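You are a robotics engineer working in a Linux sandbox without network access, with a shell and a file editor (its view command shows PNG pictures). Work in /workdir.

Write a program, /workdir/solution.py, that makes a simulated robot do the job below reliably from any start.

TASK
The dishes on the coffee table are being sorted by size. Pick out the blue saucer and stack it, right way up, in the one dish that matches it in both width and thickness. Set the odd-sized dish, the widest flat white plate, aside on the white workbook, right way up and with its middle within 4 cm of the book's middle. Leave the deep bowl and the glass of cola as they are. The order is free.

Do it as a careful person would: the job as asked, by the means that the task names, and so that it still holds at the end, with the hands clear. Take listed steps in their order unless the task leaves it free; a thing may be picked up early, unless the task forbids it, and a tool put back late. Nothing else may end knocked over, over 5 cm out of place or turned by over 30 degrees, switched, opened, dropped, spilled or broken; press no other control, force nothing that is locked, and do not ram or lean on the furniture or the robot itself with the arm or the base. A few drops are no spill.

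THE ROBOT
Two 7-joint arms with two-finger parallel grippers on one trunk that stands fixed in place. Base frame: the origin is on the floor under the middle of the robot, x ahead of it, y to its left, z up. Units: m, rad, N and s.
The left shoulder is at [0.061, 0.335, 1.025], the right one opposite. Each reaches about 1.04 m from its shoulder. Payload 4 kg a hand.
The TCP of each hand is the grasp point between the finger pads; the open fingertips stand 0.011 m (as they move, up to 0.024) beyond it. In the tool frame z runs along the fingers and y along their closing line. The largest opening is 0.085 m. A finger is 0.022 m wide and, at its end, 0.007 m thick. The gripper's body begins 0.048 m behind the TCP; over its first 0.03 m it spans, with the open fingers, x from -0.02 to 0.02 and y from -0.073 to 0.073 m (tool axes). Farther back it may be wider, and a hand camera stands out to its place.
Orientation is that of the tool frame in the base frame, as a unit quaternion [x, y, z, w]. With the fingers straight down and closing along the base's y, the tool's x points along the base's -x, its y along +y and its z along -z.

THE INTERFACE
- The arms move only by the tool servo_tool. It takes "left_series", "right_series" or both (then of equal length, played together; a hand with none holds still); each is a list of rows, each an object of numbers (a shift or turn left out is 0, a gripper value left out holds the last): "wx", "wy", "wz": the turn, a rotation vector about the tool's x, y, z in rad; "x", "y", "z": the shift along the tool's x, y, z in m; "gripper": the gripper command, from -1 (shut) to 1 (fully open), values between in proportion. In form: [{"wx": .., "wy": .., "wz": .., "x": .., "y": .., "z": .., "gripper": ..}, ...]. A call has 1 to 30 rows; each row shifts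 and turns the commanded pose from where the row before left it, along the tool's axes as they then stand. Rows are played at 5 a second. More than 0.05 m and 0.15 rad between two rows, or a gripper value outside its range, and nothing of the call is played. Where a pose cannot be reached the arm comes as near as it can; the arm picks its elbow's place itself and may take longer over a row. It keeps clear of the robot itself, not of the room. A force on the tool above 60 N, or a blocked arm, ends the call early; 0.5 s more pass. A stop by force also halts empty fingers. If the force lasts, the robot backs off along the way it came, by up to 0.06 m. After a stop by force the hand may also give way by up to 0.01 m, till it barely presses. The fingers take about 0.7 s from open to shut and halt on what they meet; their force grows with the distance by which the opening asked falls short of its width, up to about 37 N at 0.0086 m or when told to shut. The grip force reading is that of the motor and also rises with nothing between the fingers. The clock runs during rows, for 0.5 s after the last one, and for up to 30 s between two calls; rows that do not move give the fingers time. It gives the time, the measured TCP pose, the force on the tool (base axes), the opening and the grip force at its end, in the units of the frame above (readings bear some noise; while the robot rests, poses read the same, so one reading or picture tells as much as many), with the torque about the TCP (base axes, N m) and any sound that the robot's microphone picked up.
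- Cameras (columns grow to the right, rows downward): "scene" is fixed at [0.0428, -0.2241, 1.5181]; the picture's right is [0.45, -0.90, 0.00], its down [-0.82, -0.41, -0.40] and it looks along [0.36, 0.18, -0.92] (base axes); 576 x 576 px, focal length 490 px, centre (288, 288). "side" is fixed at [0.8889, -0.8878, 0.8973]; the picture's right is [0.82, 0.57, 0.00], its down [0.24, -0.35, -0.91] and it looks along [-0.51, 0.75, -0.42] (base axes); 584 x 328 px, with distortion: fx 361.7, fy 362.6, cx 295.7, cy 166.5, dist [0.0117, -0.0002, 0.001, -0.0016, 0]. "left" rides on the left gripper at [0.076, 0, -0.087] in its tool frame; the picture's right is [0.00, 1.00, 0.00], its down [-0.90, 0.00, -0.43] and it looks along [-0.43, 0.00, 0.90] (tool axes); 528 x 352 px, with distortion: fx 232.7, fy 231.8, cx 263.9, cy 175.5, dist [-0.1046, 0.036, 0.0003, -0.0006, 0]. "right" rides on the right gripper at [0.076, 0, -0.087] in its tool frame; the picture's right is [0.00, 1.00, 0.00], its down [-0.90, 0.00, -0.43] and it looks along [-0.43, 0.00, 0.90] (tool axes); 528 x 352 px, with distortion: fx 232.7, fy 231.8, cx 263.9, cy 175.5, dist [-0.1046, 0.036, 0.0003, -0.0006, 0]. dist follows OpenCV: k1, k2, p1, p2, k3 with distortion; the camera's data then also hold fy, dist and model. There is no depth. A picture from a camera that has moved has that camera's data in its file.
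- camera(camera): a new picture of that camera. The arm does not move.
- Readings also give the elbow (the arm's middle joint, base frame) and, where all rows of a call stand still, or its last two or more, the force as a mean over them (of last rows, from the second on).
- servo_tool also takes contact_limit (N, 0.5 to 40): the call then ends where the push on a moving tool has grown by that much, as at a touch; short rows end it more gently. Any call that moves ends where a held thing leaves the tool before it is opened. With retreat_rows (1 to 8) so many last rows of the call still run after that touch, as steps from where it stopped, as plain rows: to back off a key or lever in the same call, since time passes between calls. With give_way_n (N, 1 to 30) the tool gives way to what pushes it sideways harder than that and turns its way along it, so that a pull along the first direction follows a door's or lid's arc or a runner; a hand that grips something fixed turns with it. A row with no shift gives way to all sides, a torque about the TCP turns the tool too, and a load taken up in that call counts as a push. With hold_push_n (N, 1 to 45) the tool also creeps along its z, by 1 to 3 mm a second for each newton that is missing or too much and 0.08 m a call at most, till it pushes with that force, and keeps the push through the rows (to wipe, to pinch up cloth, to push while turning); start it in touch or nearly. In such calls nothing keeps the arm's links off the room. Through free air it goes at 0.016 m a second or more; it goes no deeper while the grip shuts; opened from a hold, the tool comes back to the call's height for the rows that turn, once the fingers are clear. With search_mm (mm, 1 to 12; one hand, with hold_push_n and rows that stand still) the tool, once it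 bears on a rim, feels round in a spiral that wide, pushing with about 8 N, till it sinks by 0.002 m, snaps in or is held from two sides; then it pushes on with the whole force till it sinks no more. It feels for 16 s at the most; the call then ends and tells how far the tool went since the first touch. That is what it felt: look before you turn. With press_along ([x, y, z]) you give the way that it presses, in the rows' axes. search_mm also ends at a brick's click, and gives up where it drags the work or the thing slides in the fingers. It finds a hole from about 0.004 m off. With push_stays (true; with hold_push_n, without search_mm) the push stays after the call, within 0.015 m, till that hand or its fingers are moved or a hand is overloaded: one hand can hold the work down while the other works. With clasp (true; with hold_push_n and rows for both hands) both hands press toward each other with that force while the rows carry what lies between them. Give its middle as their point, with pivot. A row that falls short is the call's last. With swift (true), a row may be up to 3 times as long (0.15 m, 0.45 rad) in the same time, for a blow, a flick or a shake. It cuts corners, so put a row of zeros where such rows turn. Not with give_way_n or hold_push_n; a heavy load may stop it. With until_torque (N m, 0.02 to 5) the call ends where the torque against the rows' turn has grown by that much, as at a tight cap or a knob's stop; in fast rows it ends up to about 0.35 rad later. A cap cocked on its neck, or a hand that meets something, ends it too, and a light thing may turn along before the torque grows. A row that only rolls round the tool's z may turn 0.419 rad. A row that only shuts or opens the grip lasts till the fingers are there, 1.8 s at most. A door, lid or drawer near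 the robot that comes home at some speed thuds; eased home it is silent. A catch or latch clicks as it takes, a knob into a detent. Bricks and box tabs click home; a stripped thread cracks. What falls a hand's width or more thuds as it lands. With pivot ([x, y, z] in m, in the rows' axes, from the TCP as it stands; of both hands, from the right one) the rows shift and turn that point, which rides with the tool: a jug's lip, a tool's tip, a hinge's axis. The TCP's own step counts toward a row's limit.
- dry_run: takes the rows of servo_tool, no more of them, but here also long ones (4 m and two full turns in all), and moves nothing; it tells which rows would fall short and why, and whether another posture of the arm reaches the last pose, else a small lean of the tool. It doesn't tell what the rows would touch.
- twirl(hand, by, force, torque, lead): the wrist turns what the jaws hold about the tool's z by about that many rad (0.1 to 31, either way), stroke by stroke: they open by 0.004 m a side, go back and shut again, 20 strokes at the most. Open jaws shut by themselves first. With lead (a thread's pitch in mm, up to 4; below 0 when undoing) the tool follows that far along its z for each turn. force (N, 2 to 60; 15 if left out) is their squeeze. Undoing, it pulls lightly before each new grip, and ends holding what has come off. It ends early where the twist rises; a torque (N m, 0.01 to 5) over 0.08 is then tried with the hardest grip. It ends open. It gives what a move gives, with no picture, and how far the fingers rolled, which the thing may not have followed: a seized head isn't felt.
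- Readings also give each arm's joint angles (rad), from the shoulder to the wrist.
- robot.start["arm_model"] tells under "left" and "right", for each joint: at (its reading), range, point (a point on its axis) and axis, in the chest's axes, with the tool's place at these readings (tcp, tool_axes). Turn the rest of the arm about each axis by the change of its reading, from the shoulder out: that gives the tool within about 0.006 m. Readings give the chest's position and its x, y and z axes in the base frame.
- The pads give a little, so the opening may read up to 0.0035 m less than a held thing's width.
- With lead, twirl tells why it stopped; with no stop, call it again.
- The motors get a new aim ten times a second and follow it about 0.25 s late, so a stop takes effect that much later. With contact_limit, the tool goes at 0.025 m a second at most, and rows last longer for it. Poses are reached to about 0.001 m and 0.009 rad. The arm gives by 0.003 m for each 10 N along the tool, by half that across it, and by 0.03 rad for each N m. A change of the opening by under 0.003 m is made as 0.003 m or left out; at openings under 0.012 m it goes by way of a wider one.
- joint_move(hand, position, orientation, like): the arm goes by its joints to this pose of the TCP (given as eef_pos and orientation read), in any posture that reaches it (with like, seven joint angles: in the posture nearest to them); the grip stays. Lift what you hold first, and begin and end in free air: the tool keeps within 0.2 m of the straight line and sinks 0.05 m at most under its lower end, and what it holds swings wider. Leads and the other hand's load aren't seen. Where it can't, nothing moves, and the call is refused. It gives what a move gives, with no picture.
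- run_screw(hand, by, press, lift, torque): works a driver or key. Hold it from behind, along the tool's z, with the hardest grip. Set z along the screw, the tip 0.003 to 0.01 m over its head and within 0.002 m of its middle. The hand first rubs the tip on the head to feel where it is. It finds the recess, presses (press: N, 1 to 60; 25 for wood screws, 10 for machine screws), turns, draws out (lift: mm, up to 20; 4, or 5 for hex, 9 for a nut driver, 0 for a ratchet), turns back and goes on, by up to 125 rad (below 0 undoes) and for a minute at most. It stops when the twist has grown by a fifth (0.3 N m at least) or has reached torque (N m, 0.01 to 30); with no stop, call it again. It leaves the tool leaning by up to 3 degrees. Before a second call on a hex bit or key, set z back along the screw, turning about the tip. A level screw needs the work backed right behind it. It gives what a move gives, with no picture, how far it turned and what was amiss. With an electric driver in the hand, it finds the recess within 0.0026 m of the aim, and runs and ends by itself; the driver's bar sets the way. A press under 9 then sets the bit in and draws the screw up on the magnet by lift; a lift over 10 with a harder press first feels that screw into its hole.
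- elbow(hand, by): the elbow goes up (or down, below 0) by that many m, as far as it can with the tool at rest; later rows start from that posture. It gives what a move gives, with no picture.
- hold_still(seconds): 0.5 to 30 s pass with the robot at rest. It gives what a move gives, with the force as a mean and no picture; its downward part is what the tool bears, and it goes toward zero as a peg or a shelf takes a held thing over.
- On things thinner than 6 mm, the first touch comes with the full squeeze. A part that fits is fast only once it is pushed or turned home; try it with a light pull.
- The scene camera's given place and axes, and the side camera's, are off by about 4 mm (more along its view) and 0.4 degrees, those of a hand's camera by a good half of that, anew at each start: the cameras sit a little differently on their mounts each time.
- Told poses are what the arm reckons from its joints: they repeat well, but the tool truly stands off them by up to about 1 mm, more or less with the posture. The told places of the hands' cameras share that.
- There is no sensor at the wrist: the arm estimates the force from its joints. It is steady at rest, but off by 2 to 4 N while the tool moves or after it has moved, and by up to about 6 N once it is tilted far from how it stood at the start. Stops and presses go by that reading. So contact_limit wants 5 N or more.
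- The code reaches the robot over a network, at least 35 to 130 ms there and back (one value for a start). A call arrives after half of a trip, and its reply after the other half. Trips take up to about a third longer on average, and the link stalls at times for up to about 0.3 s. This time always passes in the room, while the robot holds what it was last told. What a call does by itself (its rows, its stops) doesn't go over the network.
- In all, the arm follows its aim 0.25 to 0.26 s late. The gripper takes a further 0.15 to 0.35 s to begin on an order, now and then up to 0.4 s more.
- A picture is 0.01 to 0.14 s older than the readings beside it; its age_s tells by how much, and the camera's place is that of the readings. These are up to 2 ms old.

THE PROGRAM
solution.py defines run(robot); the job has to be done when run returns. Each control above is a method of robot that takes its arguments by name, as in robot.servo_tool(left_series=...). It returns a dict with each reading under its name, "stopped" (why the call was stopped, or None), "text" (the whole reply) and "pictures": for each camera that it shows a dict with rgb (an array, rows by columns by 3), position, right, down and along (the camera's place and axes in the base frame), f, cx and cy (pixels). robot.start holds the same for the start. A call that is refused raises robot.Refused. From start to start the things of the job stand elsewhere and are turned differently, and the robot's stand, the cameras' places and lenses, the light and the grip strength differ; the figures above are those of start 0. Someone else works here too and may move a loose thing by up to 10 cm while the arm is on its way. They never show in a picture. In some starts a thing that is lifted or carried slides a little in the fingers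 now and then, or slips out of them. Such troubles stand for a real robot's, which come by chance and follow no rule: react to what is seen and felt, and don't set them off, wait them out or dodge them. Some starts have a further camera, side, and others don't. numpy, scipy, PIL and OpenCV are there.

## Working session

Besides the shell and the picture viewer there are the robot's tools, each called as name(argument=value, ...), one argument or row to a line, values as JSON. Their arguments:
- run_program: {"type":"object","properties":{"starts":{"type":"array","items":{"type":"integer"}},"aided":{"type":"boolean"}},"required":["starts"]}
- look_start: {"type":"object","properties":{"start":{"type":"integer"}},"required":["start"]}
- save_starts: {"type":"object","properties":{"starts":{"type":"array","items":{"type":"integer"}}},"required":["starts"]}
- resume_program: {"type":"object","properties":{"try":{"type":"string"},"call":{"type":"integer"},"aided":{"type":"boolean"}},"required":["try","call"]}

Start 0 reads:
time: 0.0
left_eef_pos: [0.5255, 0.1379, 0.7981]
left_orientation: [0.001, 1.0, 0.0, 0.0]
left_ft_force: [0.0, 0.0, 0.0]
left_torque: [0.0, 0.0, 0.0]
left_finger_gap: 0.0853
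left_gripper_force: 0.0
left_joint angles: [0.117, 0.803, -0.449, 1.616, 0.44, 0.826, 2.393]
left_elbow: [0.359, 0.3008, 1.319]
right_eef_pos: [0.5401, -0.2993, 0.74]
right_orientation: [0.0, 1.0, 0.0, 0.0]
right_ft_force: [0.0, 0.0, 0.0]
right_torque: [0.0, 0.0, 0.0]
right_finger_gap: 0.0853
right_gripper_force: 0.0
right_joint angles: [-0.337, 0.946, -0.654, 1.719, 0.798, 0.763, 2.421]
right_elbow: [0.3782, -0.448, 1.2741]
chest position: [0.0001, -0.0, 1.0248]
chest axes: [[1.0, -0.0002, 0.0], [0.0002, 1.0, 0.0], [0.0, 0.0, 1.0]]
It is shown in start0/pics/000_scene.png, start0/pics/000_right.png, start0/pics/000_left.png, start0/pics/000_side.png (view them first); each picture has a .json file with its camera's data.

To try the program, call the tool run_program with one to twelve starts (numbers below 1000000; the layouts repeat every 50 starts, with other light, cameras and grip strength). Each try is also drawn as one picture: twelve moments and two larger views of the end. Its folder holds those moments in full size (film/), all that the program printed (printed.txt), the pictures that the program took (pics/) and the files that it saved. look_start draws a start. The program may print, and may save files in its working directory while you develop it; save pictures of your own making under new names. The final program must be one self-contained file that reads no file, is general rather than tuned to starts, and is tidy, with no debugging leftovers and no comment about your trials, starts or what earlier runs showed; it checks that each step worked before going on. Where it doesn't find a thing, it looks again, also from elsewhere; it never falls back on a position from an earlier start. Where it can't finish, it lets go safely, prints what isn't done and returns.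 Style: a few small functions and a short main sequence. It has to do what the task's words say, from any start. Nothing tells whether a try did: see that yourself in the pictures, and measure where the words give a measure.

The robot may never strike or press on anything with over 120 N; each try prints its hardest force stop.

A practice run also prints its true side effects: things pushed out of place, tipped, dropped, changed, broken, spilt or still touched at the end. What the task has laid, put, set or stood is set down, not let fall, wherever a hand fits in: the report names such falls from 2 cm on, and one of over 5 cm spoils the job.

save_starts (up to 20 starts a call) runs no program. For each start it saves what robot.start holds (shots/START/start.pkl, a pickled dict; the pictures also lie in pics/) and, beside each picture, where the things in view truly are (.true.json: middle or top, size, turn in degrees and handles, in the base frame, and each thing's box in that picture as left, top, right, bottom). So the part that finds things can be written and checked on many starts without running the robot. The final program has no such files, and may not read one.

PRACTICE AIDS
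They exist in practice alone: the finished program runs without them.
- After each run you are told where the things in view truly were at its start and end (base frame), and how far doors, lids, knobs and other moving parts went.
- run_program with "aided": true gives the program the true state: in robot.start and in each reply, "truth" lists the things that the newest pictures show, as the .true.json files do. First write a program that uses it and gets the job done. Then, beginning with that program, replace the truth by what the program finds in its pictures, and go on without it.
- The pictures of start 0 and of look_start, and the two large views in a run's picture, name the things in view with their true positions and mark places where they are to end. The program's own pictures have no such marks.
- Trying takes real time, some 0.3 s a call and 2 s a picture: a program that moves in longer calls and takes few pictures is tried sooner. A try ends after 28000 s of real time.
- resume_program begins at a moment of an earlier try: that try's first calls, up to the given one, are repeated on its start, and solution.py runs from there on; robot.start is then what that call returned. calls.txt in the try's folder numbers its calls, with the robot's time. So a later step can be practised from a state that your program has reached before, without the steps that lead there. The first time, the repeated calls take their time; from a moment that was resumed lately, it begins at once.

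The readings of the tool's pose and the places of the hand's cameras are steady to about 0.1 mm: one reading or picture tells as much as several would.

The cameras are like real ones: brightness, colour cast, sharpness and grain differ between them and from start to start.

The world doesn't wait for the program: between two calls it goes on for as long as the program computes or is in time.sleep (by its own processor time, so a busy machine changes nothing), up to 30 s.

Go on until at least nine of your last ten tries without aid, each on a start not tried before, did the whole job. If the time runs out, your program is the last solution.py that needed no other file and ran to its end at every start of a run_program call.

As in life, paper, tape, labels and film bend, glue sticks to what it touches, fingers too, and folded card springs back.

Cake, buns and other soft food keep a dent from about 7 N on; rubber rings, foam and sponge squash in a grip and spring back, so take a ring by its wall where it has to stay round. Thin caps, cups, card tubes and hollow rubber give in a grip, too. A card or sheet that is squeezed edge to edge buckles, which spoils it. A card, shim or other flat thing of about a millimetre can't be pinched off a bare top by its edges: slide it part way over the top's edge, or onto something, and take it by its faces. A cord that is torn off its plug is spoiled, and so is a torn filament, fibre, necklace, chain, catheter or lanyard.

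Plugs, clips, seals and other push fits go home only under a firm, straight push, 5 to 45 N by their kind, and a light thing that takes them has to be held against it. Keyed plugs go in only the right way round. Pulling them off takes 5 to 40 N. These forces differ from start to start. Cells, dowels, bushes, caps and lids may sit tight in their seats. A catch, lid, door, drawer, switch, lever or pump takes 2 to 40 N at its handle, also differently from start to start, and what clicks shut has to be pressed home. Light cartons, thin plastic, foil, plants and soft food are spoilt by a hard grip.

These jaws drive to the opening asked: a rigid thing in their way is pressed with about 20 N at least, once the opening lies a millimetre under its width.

```bash
cd /workdir; ls -laR . | head -50; cat start0/pics/*.json; nproc; free -g; python3 -c "import cv2, scipy, numpy, sys; print(cv2.__version__, scipy.__version__, numpy.__version__, sys.version)"; pip list 2>/dev/null
```

```text
.:
total 16
drwxr-xr-x  4 agent agent 4096 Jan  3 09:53 .
drwxr-xr-x 22 root  root  4096 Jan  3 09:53 ..
drwxr-xr-x  2 agent agent 4096 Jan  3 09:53 pics
drwxr-xr-x  3 agent agent 4096 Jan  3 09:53 start0

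./pics:
total 8
drwxr-xr-x 2 agent agent 4096 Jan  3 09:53 .
drwxr-xr-x 4 agent agent 4096 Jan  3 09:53 ..

./start0:
total 12
drwxr-xr-x 3 agent agent 4096 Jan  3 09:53 .
drwxr-xr-x 4 agent agent 4096 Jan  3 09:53 ..
drwxr-xr-x 2 agent agent 4096 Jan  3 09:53 pics

./start0/pics:
total 1284
drwxr-xr-x 2 agent agent   4096 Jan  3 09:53 .
drwxr-xr-x 3 agent agent   4096 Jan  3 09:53 ..
-rw-r--r-- 1 agent agent    274 Jan  1  1970 000_left.json
-rw-r--r-- 1 agent agent 258121 Jan  1  1970 000_left.png
-rw-r--r-- 1 agent agent    271 Jan  1  1970 000_right.json
-rw-r--r-- 1 agent agent 246283 Jan  1  1970 000_right.png
-rw-r--r-- 1 agent agent    199 Jan  1  1970 000_scene.json
-rw-r--r-- 1 agent agent 474891 Jan  1  1970 000_scene.png
-rw-r--r-- 1 agent agent    276 Jan  1  1970 000_side.json
-rw-r--r-- 1 agent agent 299649 Jan  1  1970 000_side.png
{"position": [0.4507, 0.1374, 0.8862], "right": [0.0023, 1.0, 0.0004], "down": [0.9032, -0.0023, 0.4292], "along": [0.4292, -0.0006, -0.9032], "f": 232.7, "cx": 263.9, "cy": 175.5, "fy": 231.8, "dist": [-0.1046, 0.036, 0.0003, -0.0006, 0], "model": "radial", "age_s": 0.042}{"position": [0.465, -0.3, 0.8269], "right": [0.0016, 1.0, 0.0001], "down": [0.9031, -0.0015, 0.4293], "along": [0.4293, -0.0007, -0.9031], "f": 232.7, "cx": 263.9, "cy": 175.5, "fy": 231.8, "dist": [-0.1046, 0.036, 0.0003, -0.0006, 0], "model": "radial", "age_s": 0.039}{"position": [0.0428, -0.2241, 1.5181], "right": [0.4456, -0.8953, 0.0], "down": [-0.8195, -0.4078, -0.4026], "along": [0.3605, 0.1794, -0.9154], "f": 490.0, "cx": 288.0, "cy": 288.0, "age_s": 0.029}{"position": [0.8889, -0.8878, 0.8973], "right": [0.8235, 0.5673, 0.0], "down": [0.2396, -0.3479, -0.9064], "along": [-0.5142, 0.7465, -0.4224], "f": 361.7, "cx": 295.7, "cy": 166.5, "fy": 362.6, "dist":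 [0.0117, -0.0002, 0.001, -0.0016, 0], "model": "radial", "age_s": 0.018}2
               total        used        free      shared  buff/cache   available
Mem:               3           0           3           0           0           3
Swap:              0           0           0
4.12.0 1.16.1 2.3.5 3.13.15 (main, Aug  5 2026, 12:25:43) [GCC 15.3.0]
```

View /workdir/start0/pics/000_scene.png

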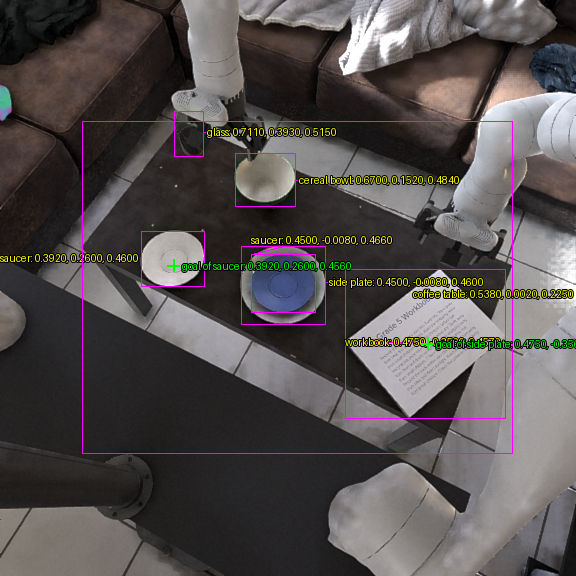

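View /workdir/start0/pics/000_right.png

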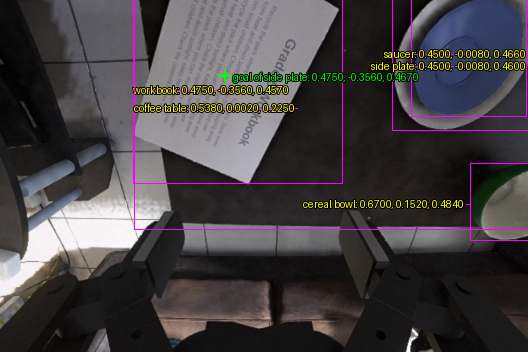

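View /workdir/start0/pics/000_left.png

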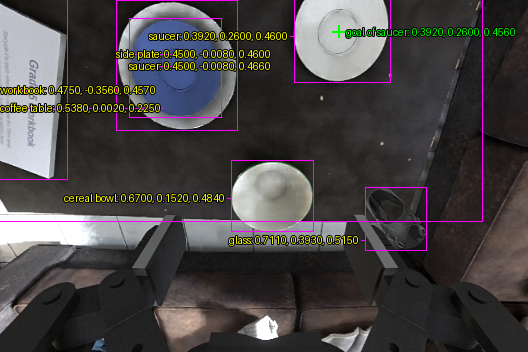

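View /workdir/start0/pics/000_side.png

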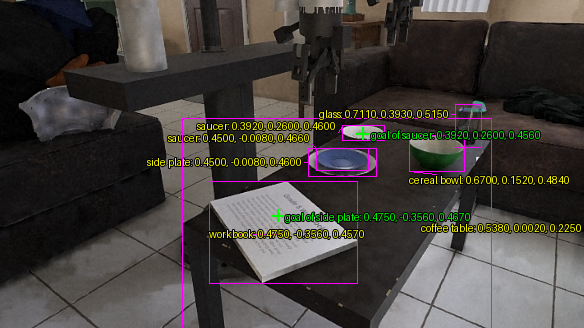

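save_starts(
  starts=[0,1,2,3,4,5,6,7,8,9,10,11,12,13,14,15,16,17,18,19],
)

```text
shots/0: start.pkl, pics/000_scene.true.json, pics/000_right.true.json, pics/000_left.true.json, pics/000_side.true.json
shots/1: start.pkl, pics/000_scene.true.json, pics/000_right.true.json, pics/000_left.true.json, pics/000_side.true.json
shots/2: start.pkl, pics/000_scene.true.json, pics/000_right.true.json, pics/000_left.true.json, pics/000_side.true.json
shots/3: start.pkl, pics/000_scene.true.json, pics/000_right.true.json, pics/000_left.true.json, pics/000_side.true.json
shots/4: start.pkl, pics/000_scene.true.json, pics/000_right.true.json, pics/000_left.true.json, pics/000_side.true.json
shots/5: start.pkl, pics/000_scene.true.json, pics/000_right.true.json, pics/000_left.true.json, pics/000_side.true.json
shots/6: start.pkl, pics/000_scene.true.json, pics/000_right.true.json, pics/000_left.true.json, pics/000_side.true.json
shots/7: start.pkl, pics/000_scene.true.json, pics/000_right.true.json, pics/000_left.true.json, pics/000_side.true.json
shots/8: start.pkl, pics/000_scene.true.json, pics/000_right.true.json, pics/000_left.true.json, pics/000_side.true.json
shots/9: start.pkl, pics/000_scene.true.json, pics/000_right.true.json, pics/000_left.true.json, pics/000_side.true.json
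shots/10: start.pkl, pics/000_scene.true.json, pics/000_right.true.json, pics/000_left.true.json, pics/000_side.true.json
shots/11: start.pkl, pics/000_scene.true.json, pics/000_right.true.json, pics/000_left.true.json, pics/000_side.true.json
shots/12: start.pkl, pics/000_scene.true.json, pics/000_right.true.json, pics/000_left.true.json, pics/000_side.true.json
shots/13: start.pkl, pics/000_scene.true.json, pics/000_right.true.json, pics/000_left.true.json, pics/000_side.true.json
shots/14: start.pkl, pics/000_scene.true.json, pics/000_right.true.json, pics/000_left.true.json, pics/000_side.true.json
shots/15: start.pkl, pics/000_scene.true.json, pics/000_right.true.json, pics/000_left.true.json, pics/000_side.true.json
shots/16: start.pkl, pics/000_scene.true.json, pics/000_right.true.json, pics/000_left.true.json, pics/000_side.true.json
shots/17: start.pkl, pics/000_scene.true.json, pics/000_right.true.json, pics/000_left.true.json, pics/000_side.true.json
shots/18: start.pkl, pics/000_scene.true.json, pics/000_right.true.json, pics/000_left.true.json, pics/000_side.true.json
shots/19: start.pkl, pics/000_scene.true.json, pics/000_right.true.json, pics/000_left.true.json, pics/000_side.true.json
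```

```bash
cd /workdir; ls -R shots/0; cat shots/0/pics/000_scene.true.json; python3 -c "
import pickle
s=pickle.load(open('shots/0/start.pkl','rb'))
for k,v in s.items():
    if k=='pictures':
        for c,p in v.items(): print(c,{a:(b if a!='rgb' else b.shape) for a,b in p.items()})
    else: print(k,':',v)
"
```

```text
shots/0:
pics
start.pkl

shots/0/pics:
000_left.json
000_left.png
000_left.true.json
000_right.json
000_right.png
000_right.true.json
000_scene.json
000_scene.png
000_scene.true.json
000_side.json
000_side.png
000_side.true.json
{"time_s": 0.0, "things": [{"name": "saucer", "centre": [0.45, -0.008, 0.466], "size": [0.15, 0.148, 0.02], "yaw": -90.0, "tilt": 0, "foot_top_z": [0.456, 0.476], "box": [251, 254, 315, 312]}, {"name": "saucer", "top": [0.392, 0.26, 0.456], "size": [0.07, 0.07], "yaw": 121.0}, {"name": "side plate", "centre": [0.45, -0.008, 0.46], "size": [0.2, 0.197, 0.02], "yaw": -90.0, "tilt": 0, "foot_top_z": [0.45, 0.47], "box": [241, 246, 325, 324]}, {"name": "workbook", "centre": [0.475, -0.356, 0.457], "size": [0.297, 0.21, 0.014], "yaw": -26.0, "tilt": 0, "foot_top_z": [0.45, 0.464], "box": [345, 269, 505, 418]}, {"name": "cereal bowl", "centre": [0.67, 0.152, 0.484], "size": [0.15, 0.148, 0.068], "yaw": -90.0, "tilt": 0, "foot_top_z": [0.45, 0.518], "box": [235, 153, 295, 206]}, {"name": "saucer", "centre": [0.392, 0.26, 0.46], "size": [0.15, 0.148, 0.02], "yaw": 121.0, "tilt": 0, "foot_top_z": [0.45, 0.47], "box": [141, 231, 204, 286]}, {"name": "coffee table", "centre": [0.538, 0.002, 0.225], "size": [0.96, 0.456, 0.45], "yaw": -92.0, "tilt": 0, "foot_top_z": [0.0, 0.45], "box": [82, 121, 512, 453]}, {"name": "glass", "centre": [0.711, 0.393, 0.515], "size": [0.064, 0.062, 0.13], "yaw": -90.0, "tilt": 0, "foot_top_z": [0.45, 0.58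], "box": [174, 111, 203, 156]}]}stopped : None
text : time: 0.0
left_eef_pos: [0.5255, 0.1379, 0.7981]
left_orientation: [0.001, 1.0, 0.0, 0.0]
left_ft_force: [0.0, 0.0, 0.0]
left_torque: [0.0, 0.0, 0.0]
left_finger_gap: 0.0853
left_gripper_force: 0.0
left_joint angles: [0.117, 0.803, -0.449, 1.616, 0.44, 0.826, 2.393]
left_elbow: [0.359, 0.3008, 1.319]
right_eef_pos: [0.5401, -0.2993, 0.74]
right_orientation: [0.0, 1.0, 0.0, 0.0]
right_ft_force: [0.0, 0.0, 0.0]
right_torque: [0.0, 0.0, 0.0]
right_finger_gap: 0.0853
right_gripper_force: 0.0
right_joint angles: [-0.337, 0.946, -0.654, 1.719, 0.798, 0.763, 2.421]
right_elbow: [0.3782, -0.448, 1.2741]
chest position: [0.0001, -0.0, 1.0248]
chest axes: [[1.0, -0.0002, 0.0], [0.0002, 1.0, 0.0], [0.0, 0.0, 1.0]]
time : 0.0
left_eef_pos : [0.5255, 0.1379, 0.7981]
left_orientation : [0.001, 1.0, 0.0, 0.0]
left_ft_force : [0.0, 0.0, 0.0]
left_torque : [0.0, 0.0, 0.0]
left_finger_gap : 0.0853
left_gripper_force : 0.0
left_joint angles : [0.117, 0.803, -0.449, 1.616, 0.44, 0.826, 2.393]
left_elbow : [0.359, 0.3008, 1.319]
right_eef_pos : [0.5401, -0.2993, 0.74]
right_orientation : [0.0, 1.0, 0.0, 0.0]
right_ft_force : [0.0, 0.0, 0.0]
right_torque : [0.0, 0.0, 0.0]
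right_finger_gap : 0.0853
right_gripper_force : 0.0
right_joint angles : [-0.337, 0.946, -0.654, 1.719, 0.798, 0.763, 2.421]
right_elbow : [0.3782, -0.448, 1.2741]
chest position : [0.0001, -0.0, 1.0248]
chest axes : [[1.0, -0.0002, 0.0], [0.0002, 1.0, 0.0], [0.0, 0.0, 1.0]]
scene {'position': array([ 0.0428, -0.2241,  1.5181]), 'right': array([ 0.4456, -0.8953,  0.    ]), 'down': array([-0.8195, -0.4078, -0.4026]), 'along': array([ 0.3605,  0.1794, -0.9154]), 'f': 490.0, 'cx': 288.0, 'cy': 288.0, 'age_s': 0.029, 'rgb': (576, 576, 3)}
right {'position': array([ 0.465 , -0.3   ,  0.8269]), 'right': array([1.6e-03, 1.0e+00, 1.0e-04]), 'down': array([ 0.9031, -0.0015,  0.4293]), 'along': array([ 4.293e-01, -7.000e-04, -9.031e-01]), 'f': 232.7, 'cx': 263.9, 'cy': 175.5, 'fy': 231.8, 'dist': array([-0.1046,  0.036 ,  0.0003, -0.0006,  0.    ]), 'model': 'radial', 'age_s': 0.039, 'rgb': (352, 528, 3)}
left {'position': array([0.4507, 0.1374, 0.8862]), 'right': array([2.3e-03, 1.0e+00, 4.0e-04]), 'down': array([ 0.9032, -0.0023,  0.4292]), 'along': array([ 4.292e-01, -6.000e-04, -9.032e-01]), 'f': 232.7, 'cx': 263.9, 'cy': 175.5, 'fy': 231.8, 'dist': array([-0.1046,  0.036 ,  0.0003, -0.0006,  0.    ]), 'model': 'radial', 'age_s': 0.042, 'rgb': (352, 528, 3)}
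side {'position': array([ 0.8889, -0.8878,  0.8973]), 'right': array([0.8235, 0.5673, 0.    ]), 'down': array([ 0.2396, -0.3479, -0.9064]), 'along': array([-0.5142,  0.7465, -0.4224]), 'f': 361.7, 'cx': 295.7, 'cy': 166.5, 'fy': 362.6, 'dist': array([ 0.0117, -0.0002,  0.001 , -0.0016,  0.    ]), 'model': 'radial', 'age_s': 0.018, 'rgb': (328, 584, 3)}
arm_model : {'left': {'at': [0.11729, 0.80285, -0.4489, 1.61617, 0.4393, 0.82519, 2.39354], 'range': [[-3.05433, 3.05433], [-2.19911, 2.19911], [-3.05433, 3.05433], [0.03491, 2.53073], [-3.05433, 3.05433], [-2.04204, 2.04204], [-3.05433, 3.05433]], 'point': [[0.06, 0.33, -0.1284], [0.0606, 0.3353, 0.0], [0.2117, 0.324, 0.1462], [0.3594, 0.3008, 0.2943], [0.4689, 0.1911, 0.1548], [0.5257, 0.138, 0.0829], [0.5256, 0.138, -0.0846]], 'axis': [[0.0, 0.0, -1.0], [0.117, 0.9931, 0.0], [0.7144, -0.0841, 0.6947], [0.4048, 0.8595, -0.3122], [0.5378, -0.4999, -0.6789], [0.6809, 0.7323, 0.0002], [-0.0003, 0.0006, -1.0]], 'slides': [False, False, False, False, False, False, False], 'tcp': [0.5255, 0.1381, -0.2266], 'tool_axes': [[-1.0, 0.0009, 0.0003], [0.0009, 1.0, 0.0006], [-0.0003, 0.0006, -1.0]]}, 'right': {'at': [-0.33667, 0.94684, -0.65397, 1.71932, 0.79692, 0.76219, 2.42025], 'range': [[-3.05433, 3.05433], [-2.19911, 2.19911], [-3.05433, 3.05433], [0.03491, 2.53073], [-3.05433, 3.05433], [-2.04204, 2.04204], [-3.05433, 3.05433]], 'point': [[0.06, -0.33, -0.1284], [0.0582, -0.3351, 0.0], [0.2173, -0.3975, 0.1229], [0.3779, -0.4484, 0.249], [0.4855, -0.3478, 0.1013], [0.5403, -0.2994, 0.0247], [0.5402, -0.2993, -0.1427]], 'axis': [[0.0, 0.0, 1.0], [0.3304, 0.9438, 0.0], [-0.766, 0.2682, -0.5843], [-0.0732, 0.8665, 0.4937], [-0.5183, -0.456, 0.7235], [-0.6605, 0.7508, -0.0001], [0.0001, 0.0001, 1.0]], 'slides': [False, False, False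, False, False, False, False], 'tcp': [0.5402, -0.2993, -0.2848], 'tool_axes': [[-1.0, -0.0001, 0.0001], [-0.0001, 1.0, -0.0001], [-0.0001, -0.0001, -1.0]]}}
```

```bash
cd /workdir; python3 -c "
import pickle,json,cv2,numpy as np
ims=[]
for i in range(20):
    s=pickle.load(open(f'shots/{i}/start.pkl','rb'))
    im=s['pictures']['scene']['rgb'][:,:,::-1].copy()
    cv2.putText(im,str(i),(10,30),0,1,(0,255,255),2)
    ims.append(im)
    print(i,list(s['pictures']),s['left_eef_pos'],s['right_eef_pos'],s['pictures']['scene']['position'],s['chest position'] if 'chest position' in s else '')
for k in range(0,20,6):
    a=ims[k:k+6]
    while len(a)<6: a.append(a[0]*0)
    cv2.imwrite(f'/tmp/m{k}.png',np.vstack([np.hstack(a[:3]),np.hstack(a[3:])]))
"
```

```text
0 ['scene', 'right', 'left', 'side'] [0.5255, 0.1379, 0.7981] [0.5401, -0.2993, 0.74] [ 0.0428 -0.2241  1.5181] [0.0001, -0.0, 1.0248]
1 ['scene', 'right', 'left', 'side'] [0.5046, 0.2028, 0.7059] [0.5404, -0.2936, 0.742] [ 0.7064 -0.0717  1.582 ] [0.0, 0.0, 1.0247]
2 ['scene', 'right', 'left', 'side'] [0.5532, 0.4503, 0.7157] [0.5394, -0.0636, 0.769] [0.1263 0.017  1.5668] [0.0, -0.0001, 1.025]
3 ['scene', 'right', 'left', 'side'] [0.5028, 0.2063, 0.6704] [0.4961, -0.2225, 0.7528] [ 0.2    -0.1655  1.6059] [-0.0, 0.0002, 1.0246]
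4 ['scene', 'right', 'left', 'side'] [0.5643, 0.4718, 0.713] [0.4598, 0.0194, 0.7217] [0.5457 0.0775 1.6476] [0.0001, -0.0001, 1.0248]
5 ['scene', 'right', 'left', 'side'] [0.5026, 0.2073, 0.7384] [0.5167, -0.1691, 0.7482] [ 0.7653 -0.147   1.579 ] [-0.0, -0.0001, 1.0247]
6 ['scene', 'right', 'left', 'side'] [0.4675, 0.3691, 0.7932] [0.5381, -0.081, 0.7167] [0.9418 0.0545 1.552 ] [-0.0001, 0.0001, 1.0248]
7 ['scene', 'right', 'left', 'side'] [0.4994, 0.2156, 0.7714] [0.502, -0.2076, 0.7027] [ 0.7496 -0.2039  1.9274] [-0.0, 0.0001, 1.0248]
8 ['scene', 'right', 'left', 'side'] [0.5858, 0.2118, 0.7954] [0.469, -0.2739, 0.7298] [0.8225 0.0604 1.549 ] [-0.0001, 0.0001, 1.0247]
9 ['scene', 'right', 'left', 'side'] [0.5348, 0.0968, 0.7959] [0.442, -0.3157, 0.7049] [ 0.801  -0.1151  1.494 ] [-0.0001, 0.0001, 1.0249]
10 ['scene', 'right', 'left', 'side'] [0.5391, 0.5135, 0.7323] [0.5422, -0.0413, 0.7177] [ 0.7885 -0.0301  1.5215] [0.0002, -0.0001, 1.0251]
11 ['scene', 'right', 'left', 'side'] [0.5201, 0.1586, 0.7884] [0.5284, -0.3167, 0.709] [0.7207 0.1201 1.5549] [0.0001, -0.0001, 1.0248]
12 ['scene', 'right', 'left', 'side'] [0.4752, 0.2637, 0.7546] [0.5284, -0.1267, 0.6623] [ 0.23   -0.0654  1.5385] [0.0, 0.0001, 1.0249]
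13 ['scene', 'right', 'left', 'side'] [0.526, 0.1372, 0.7346] [0.5202, -0.2617, 0.7067] [ 0.6565 -0.0854  1.9356] [0.0, -0.0001, 1.0247]
14 ['scene', 'right', 'left', 'side'] [0.4738, 0.266, 0.7963] [0.5366, -0.0851, 0.7004] [ 0.7476 -0.0759  1.9006] [0.0, -0.0, 1.0249]
15 ['scene', 'right', 'left', 'side'] [0.5245, 0.1427, 0.7365] [0.5003, -0.2122, 0.7652] [0.7999 0.1702 1.4622] [-0.0002, -0.0002, 1.0248]
16 ['scene', 'right', 'left', 'side'] [0.4492, 0.3059, 0.7305] [0.505, -0.1998, 0.7291] [-0.0282 -0.0043  1.8948] [-0.0001, 0.0, 1.0247]
17 ['scene', 'right', 'left', 'side'] [0.4674, 0.2775, 0.7579] [0.5267, -0.1366, 0.7432] [0.2184 0.064  1.5464] [-0.0, 0.0001, 1.0249]
18 ['scene', 'right', 'left', 'side'] [0.5783, 0.1394, 0.7354] [0.5967, -0.4422, 0.7492] [0.5872 0.2772 1.9184] [-0.0002, 0.0, 1.0247]
19 ['scene', 'right', 'left', 'side'] [0.4877, 0.2398, 0.736] [0.4825, -0.2491, 0.7267] [ 0.1035 -0.1833  1.5872] [0.0001, 0.0003, 1.0248]
```

View /tmp/m0.png

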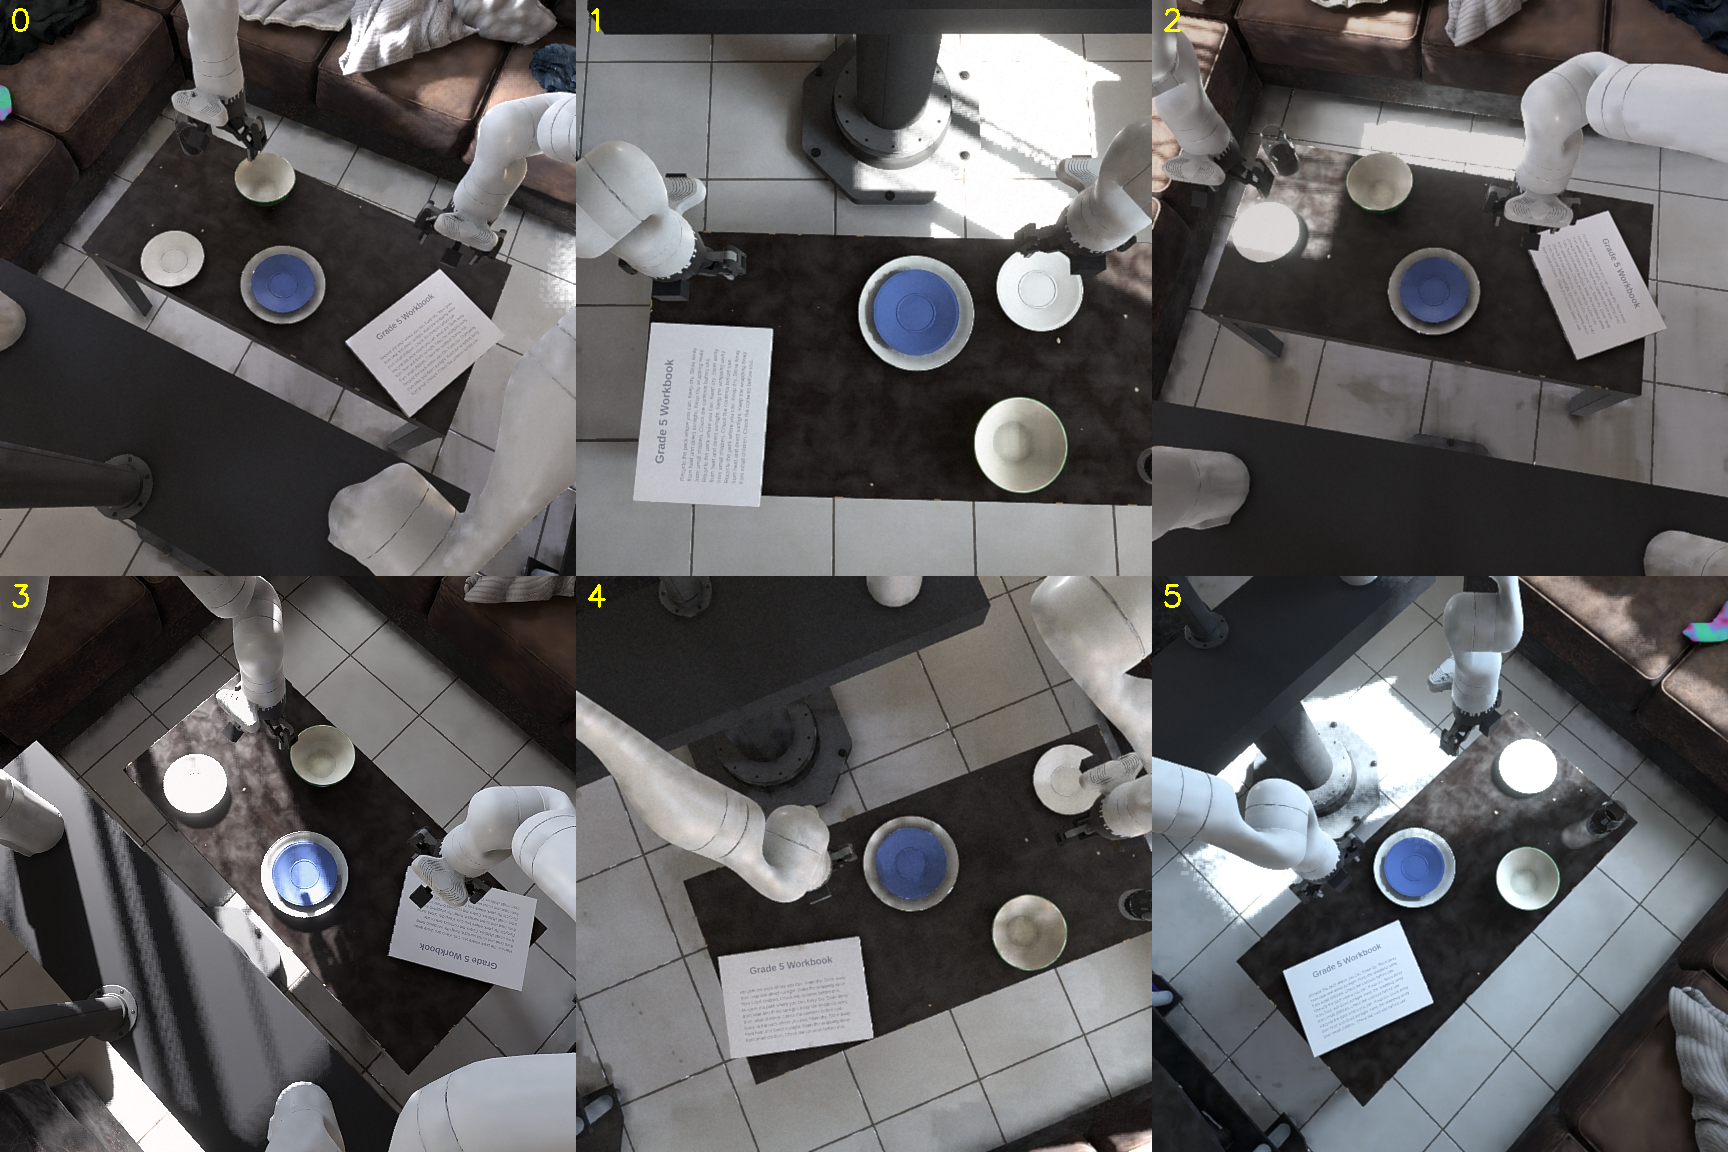

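View /tmp/m6.png

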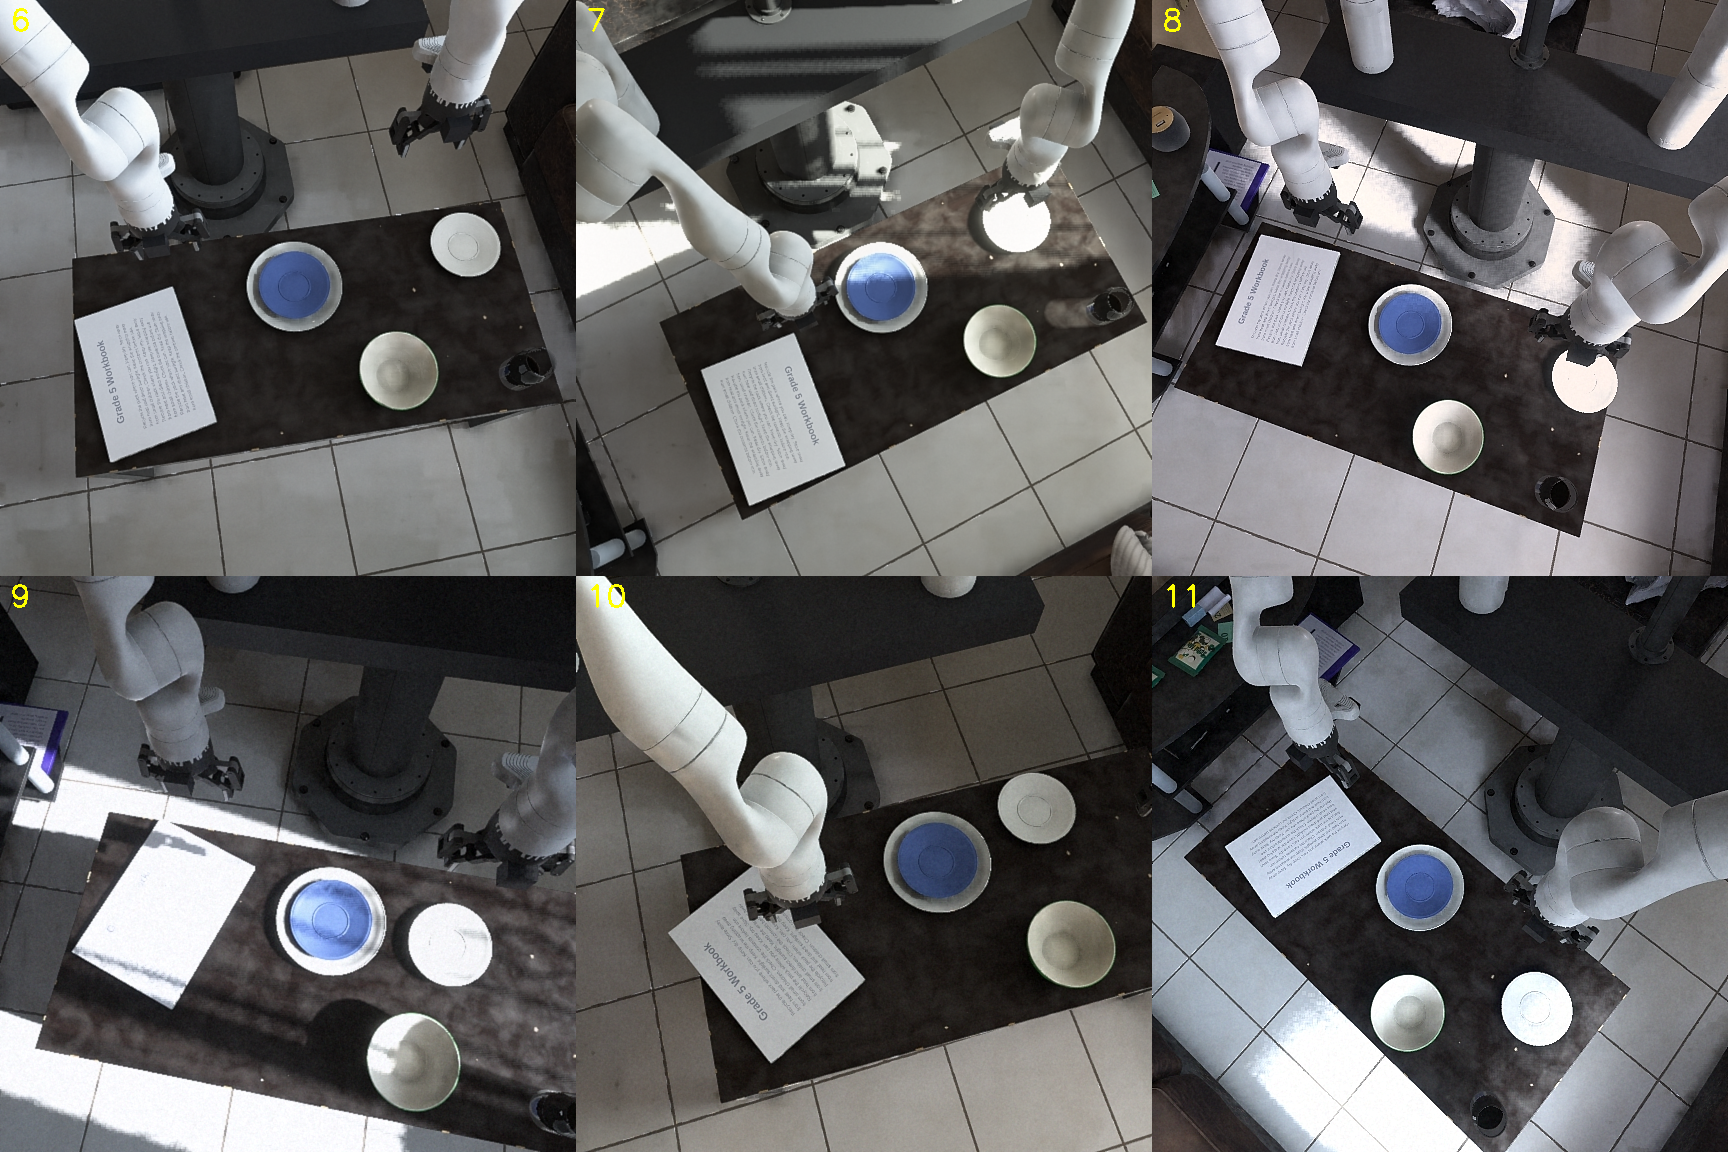

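View /tmp/m12.png

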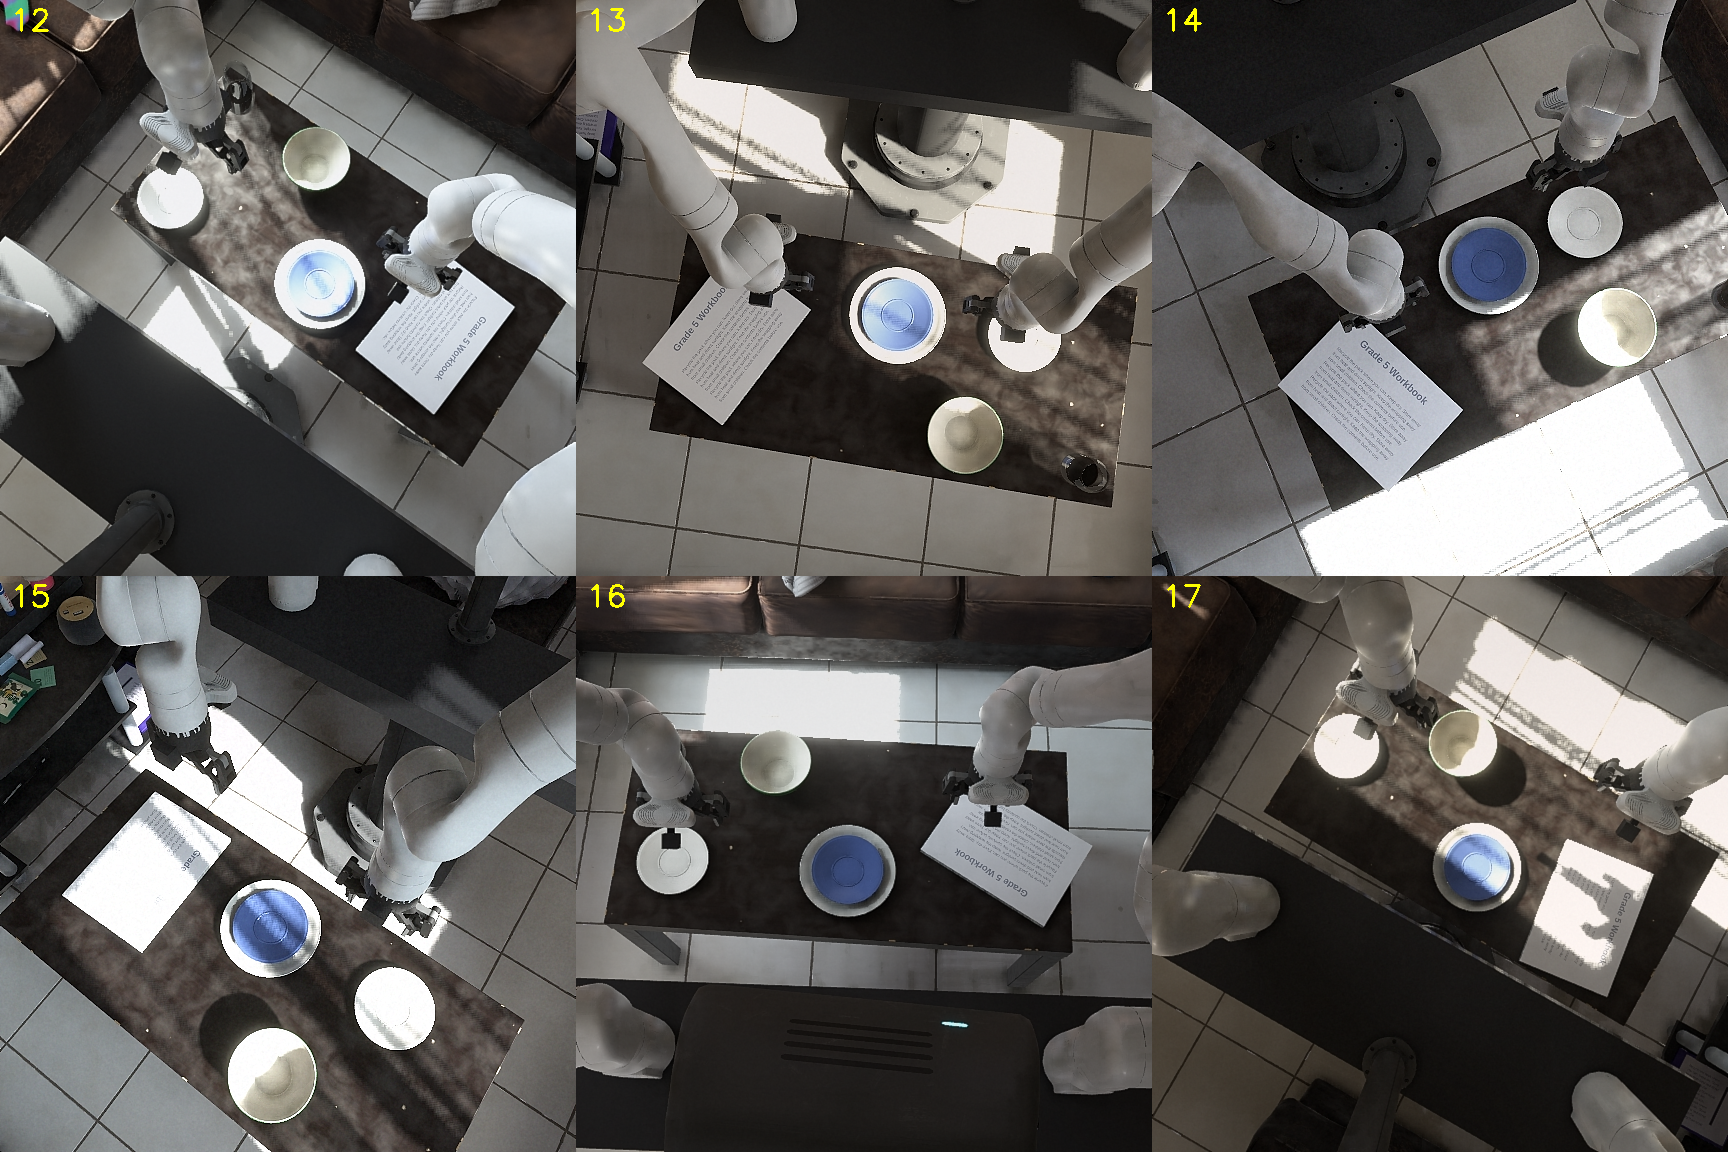

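save_starts(
  starts=[20,21,22,23,24,25,26,27,28,29],
)

```text
shots/20: start.pkl, pics/000_scene.true.json, pics/000_right.true.json, pics/000_left.true.json, pics/000_side.true.json
shots/21: start.pkl, pics/000_scene.true.json, pics/000_right.true.json, pics/000_left.true.json, pics/000_side.true.json
shots/22: start.pkl, pics/000_scene.true.json, pics/000_right.true.json, pics/000_left.true.json, pics/000_side.true.json
shots/23: start.pkl, pics/000_scene.true.json, pics/000_right.true.json, pics/000_left.true.json, pics/000_side.true.json
shots/24: start.pkl, pics/000_scene.true.json, pics/000_right.true.json, pics/000_left.true.json, pics/000_side.true.json
shots/25: start.pkl, pics/000_scene.true.json, pics/000_right.true.json, pics/000_left.true.json, pics/000_side.true.json
shots/26: start.pkl, pics/000_scene.true.json, pics/000_right.true.json, pics/000_left.true.json, pics/000_side.true.json
shots/27: start.pkl, pics/000_scene.true.json, pics/000_right.true.json, pics/000_left.true.json, pics/000_side.true.json
shots/28: start.pkl, pics/000_scene.true.json, pics/000_right.true.json, pics/000_left.true.json, pics/000_side.true.json
shots/29: start.pkl, pics/000_scene.true.json, pics/000_right.true.json, pics/000_left.true.json, pics/000_side.true.json
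```

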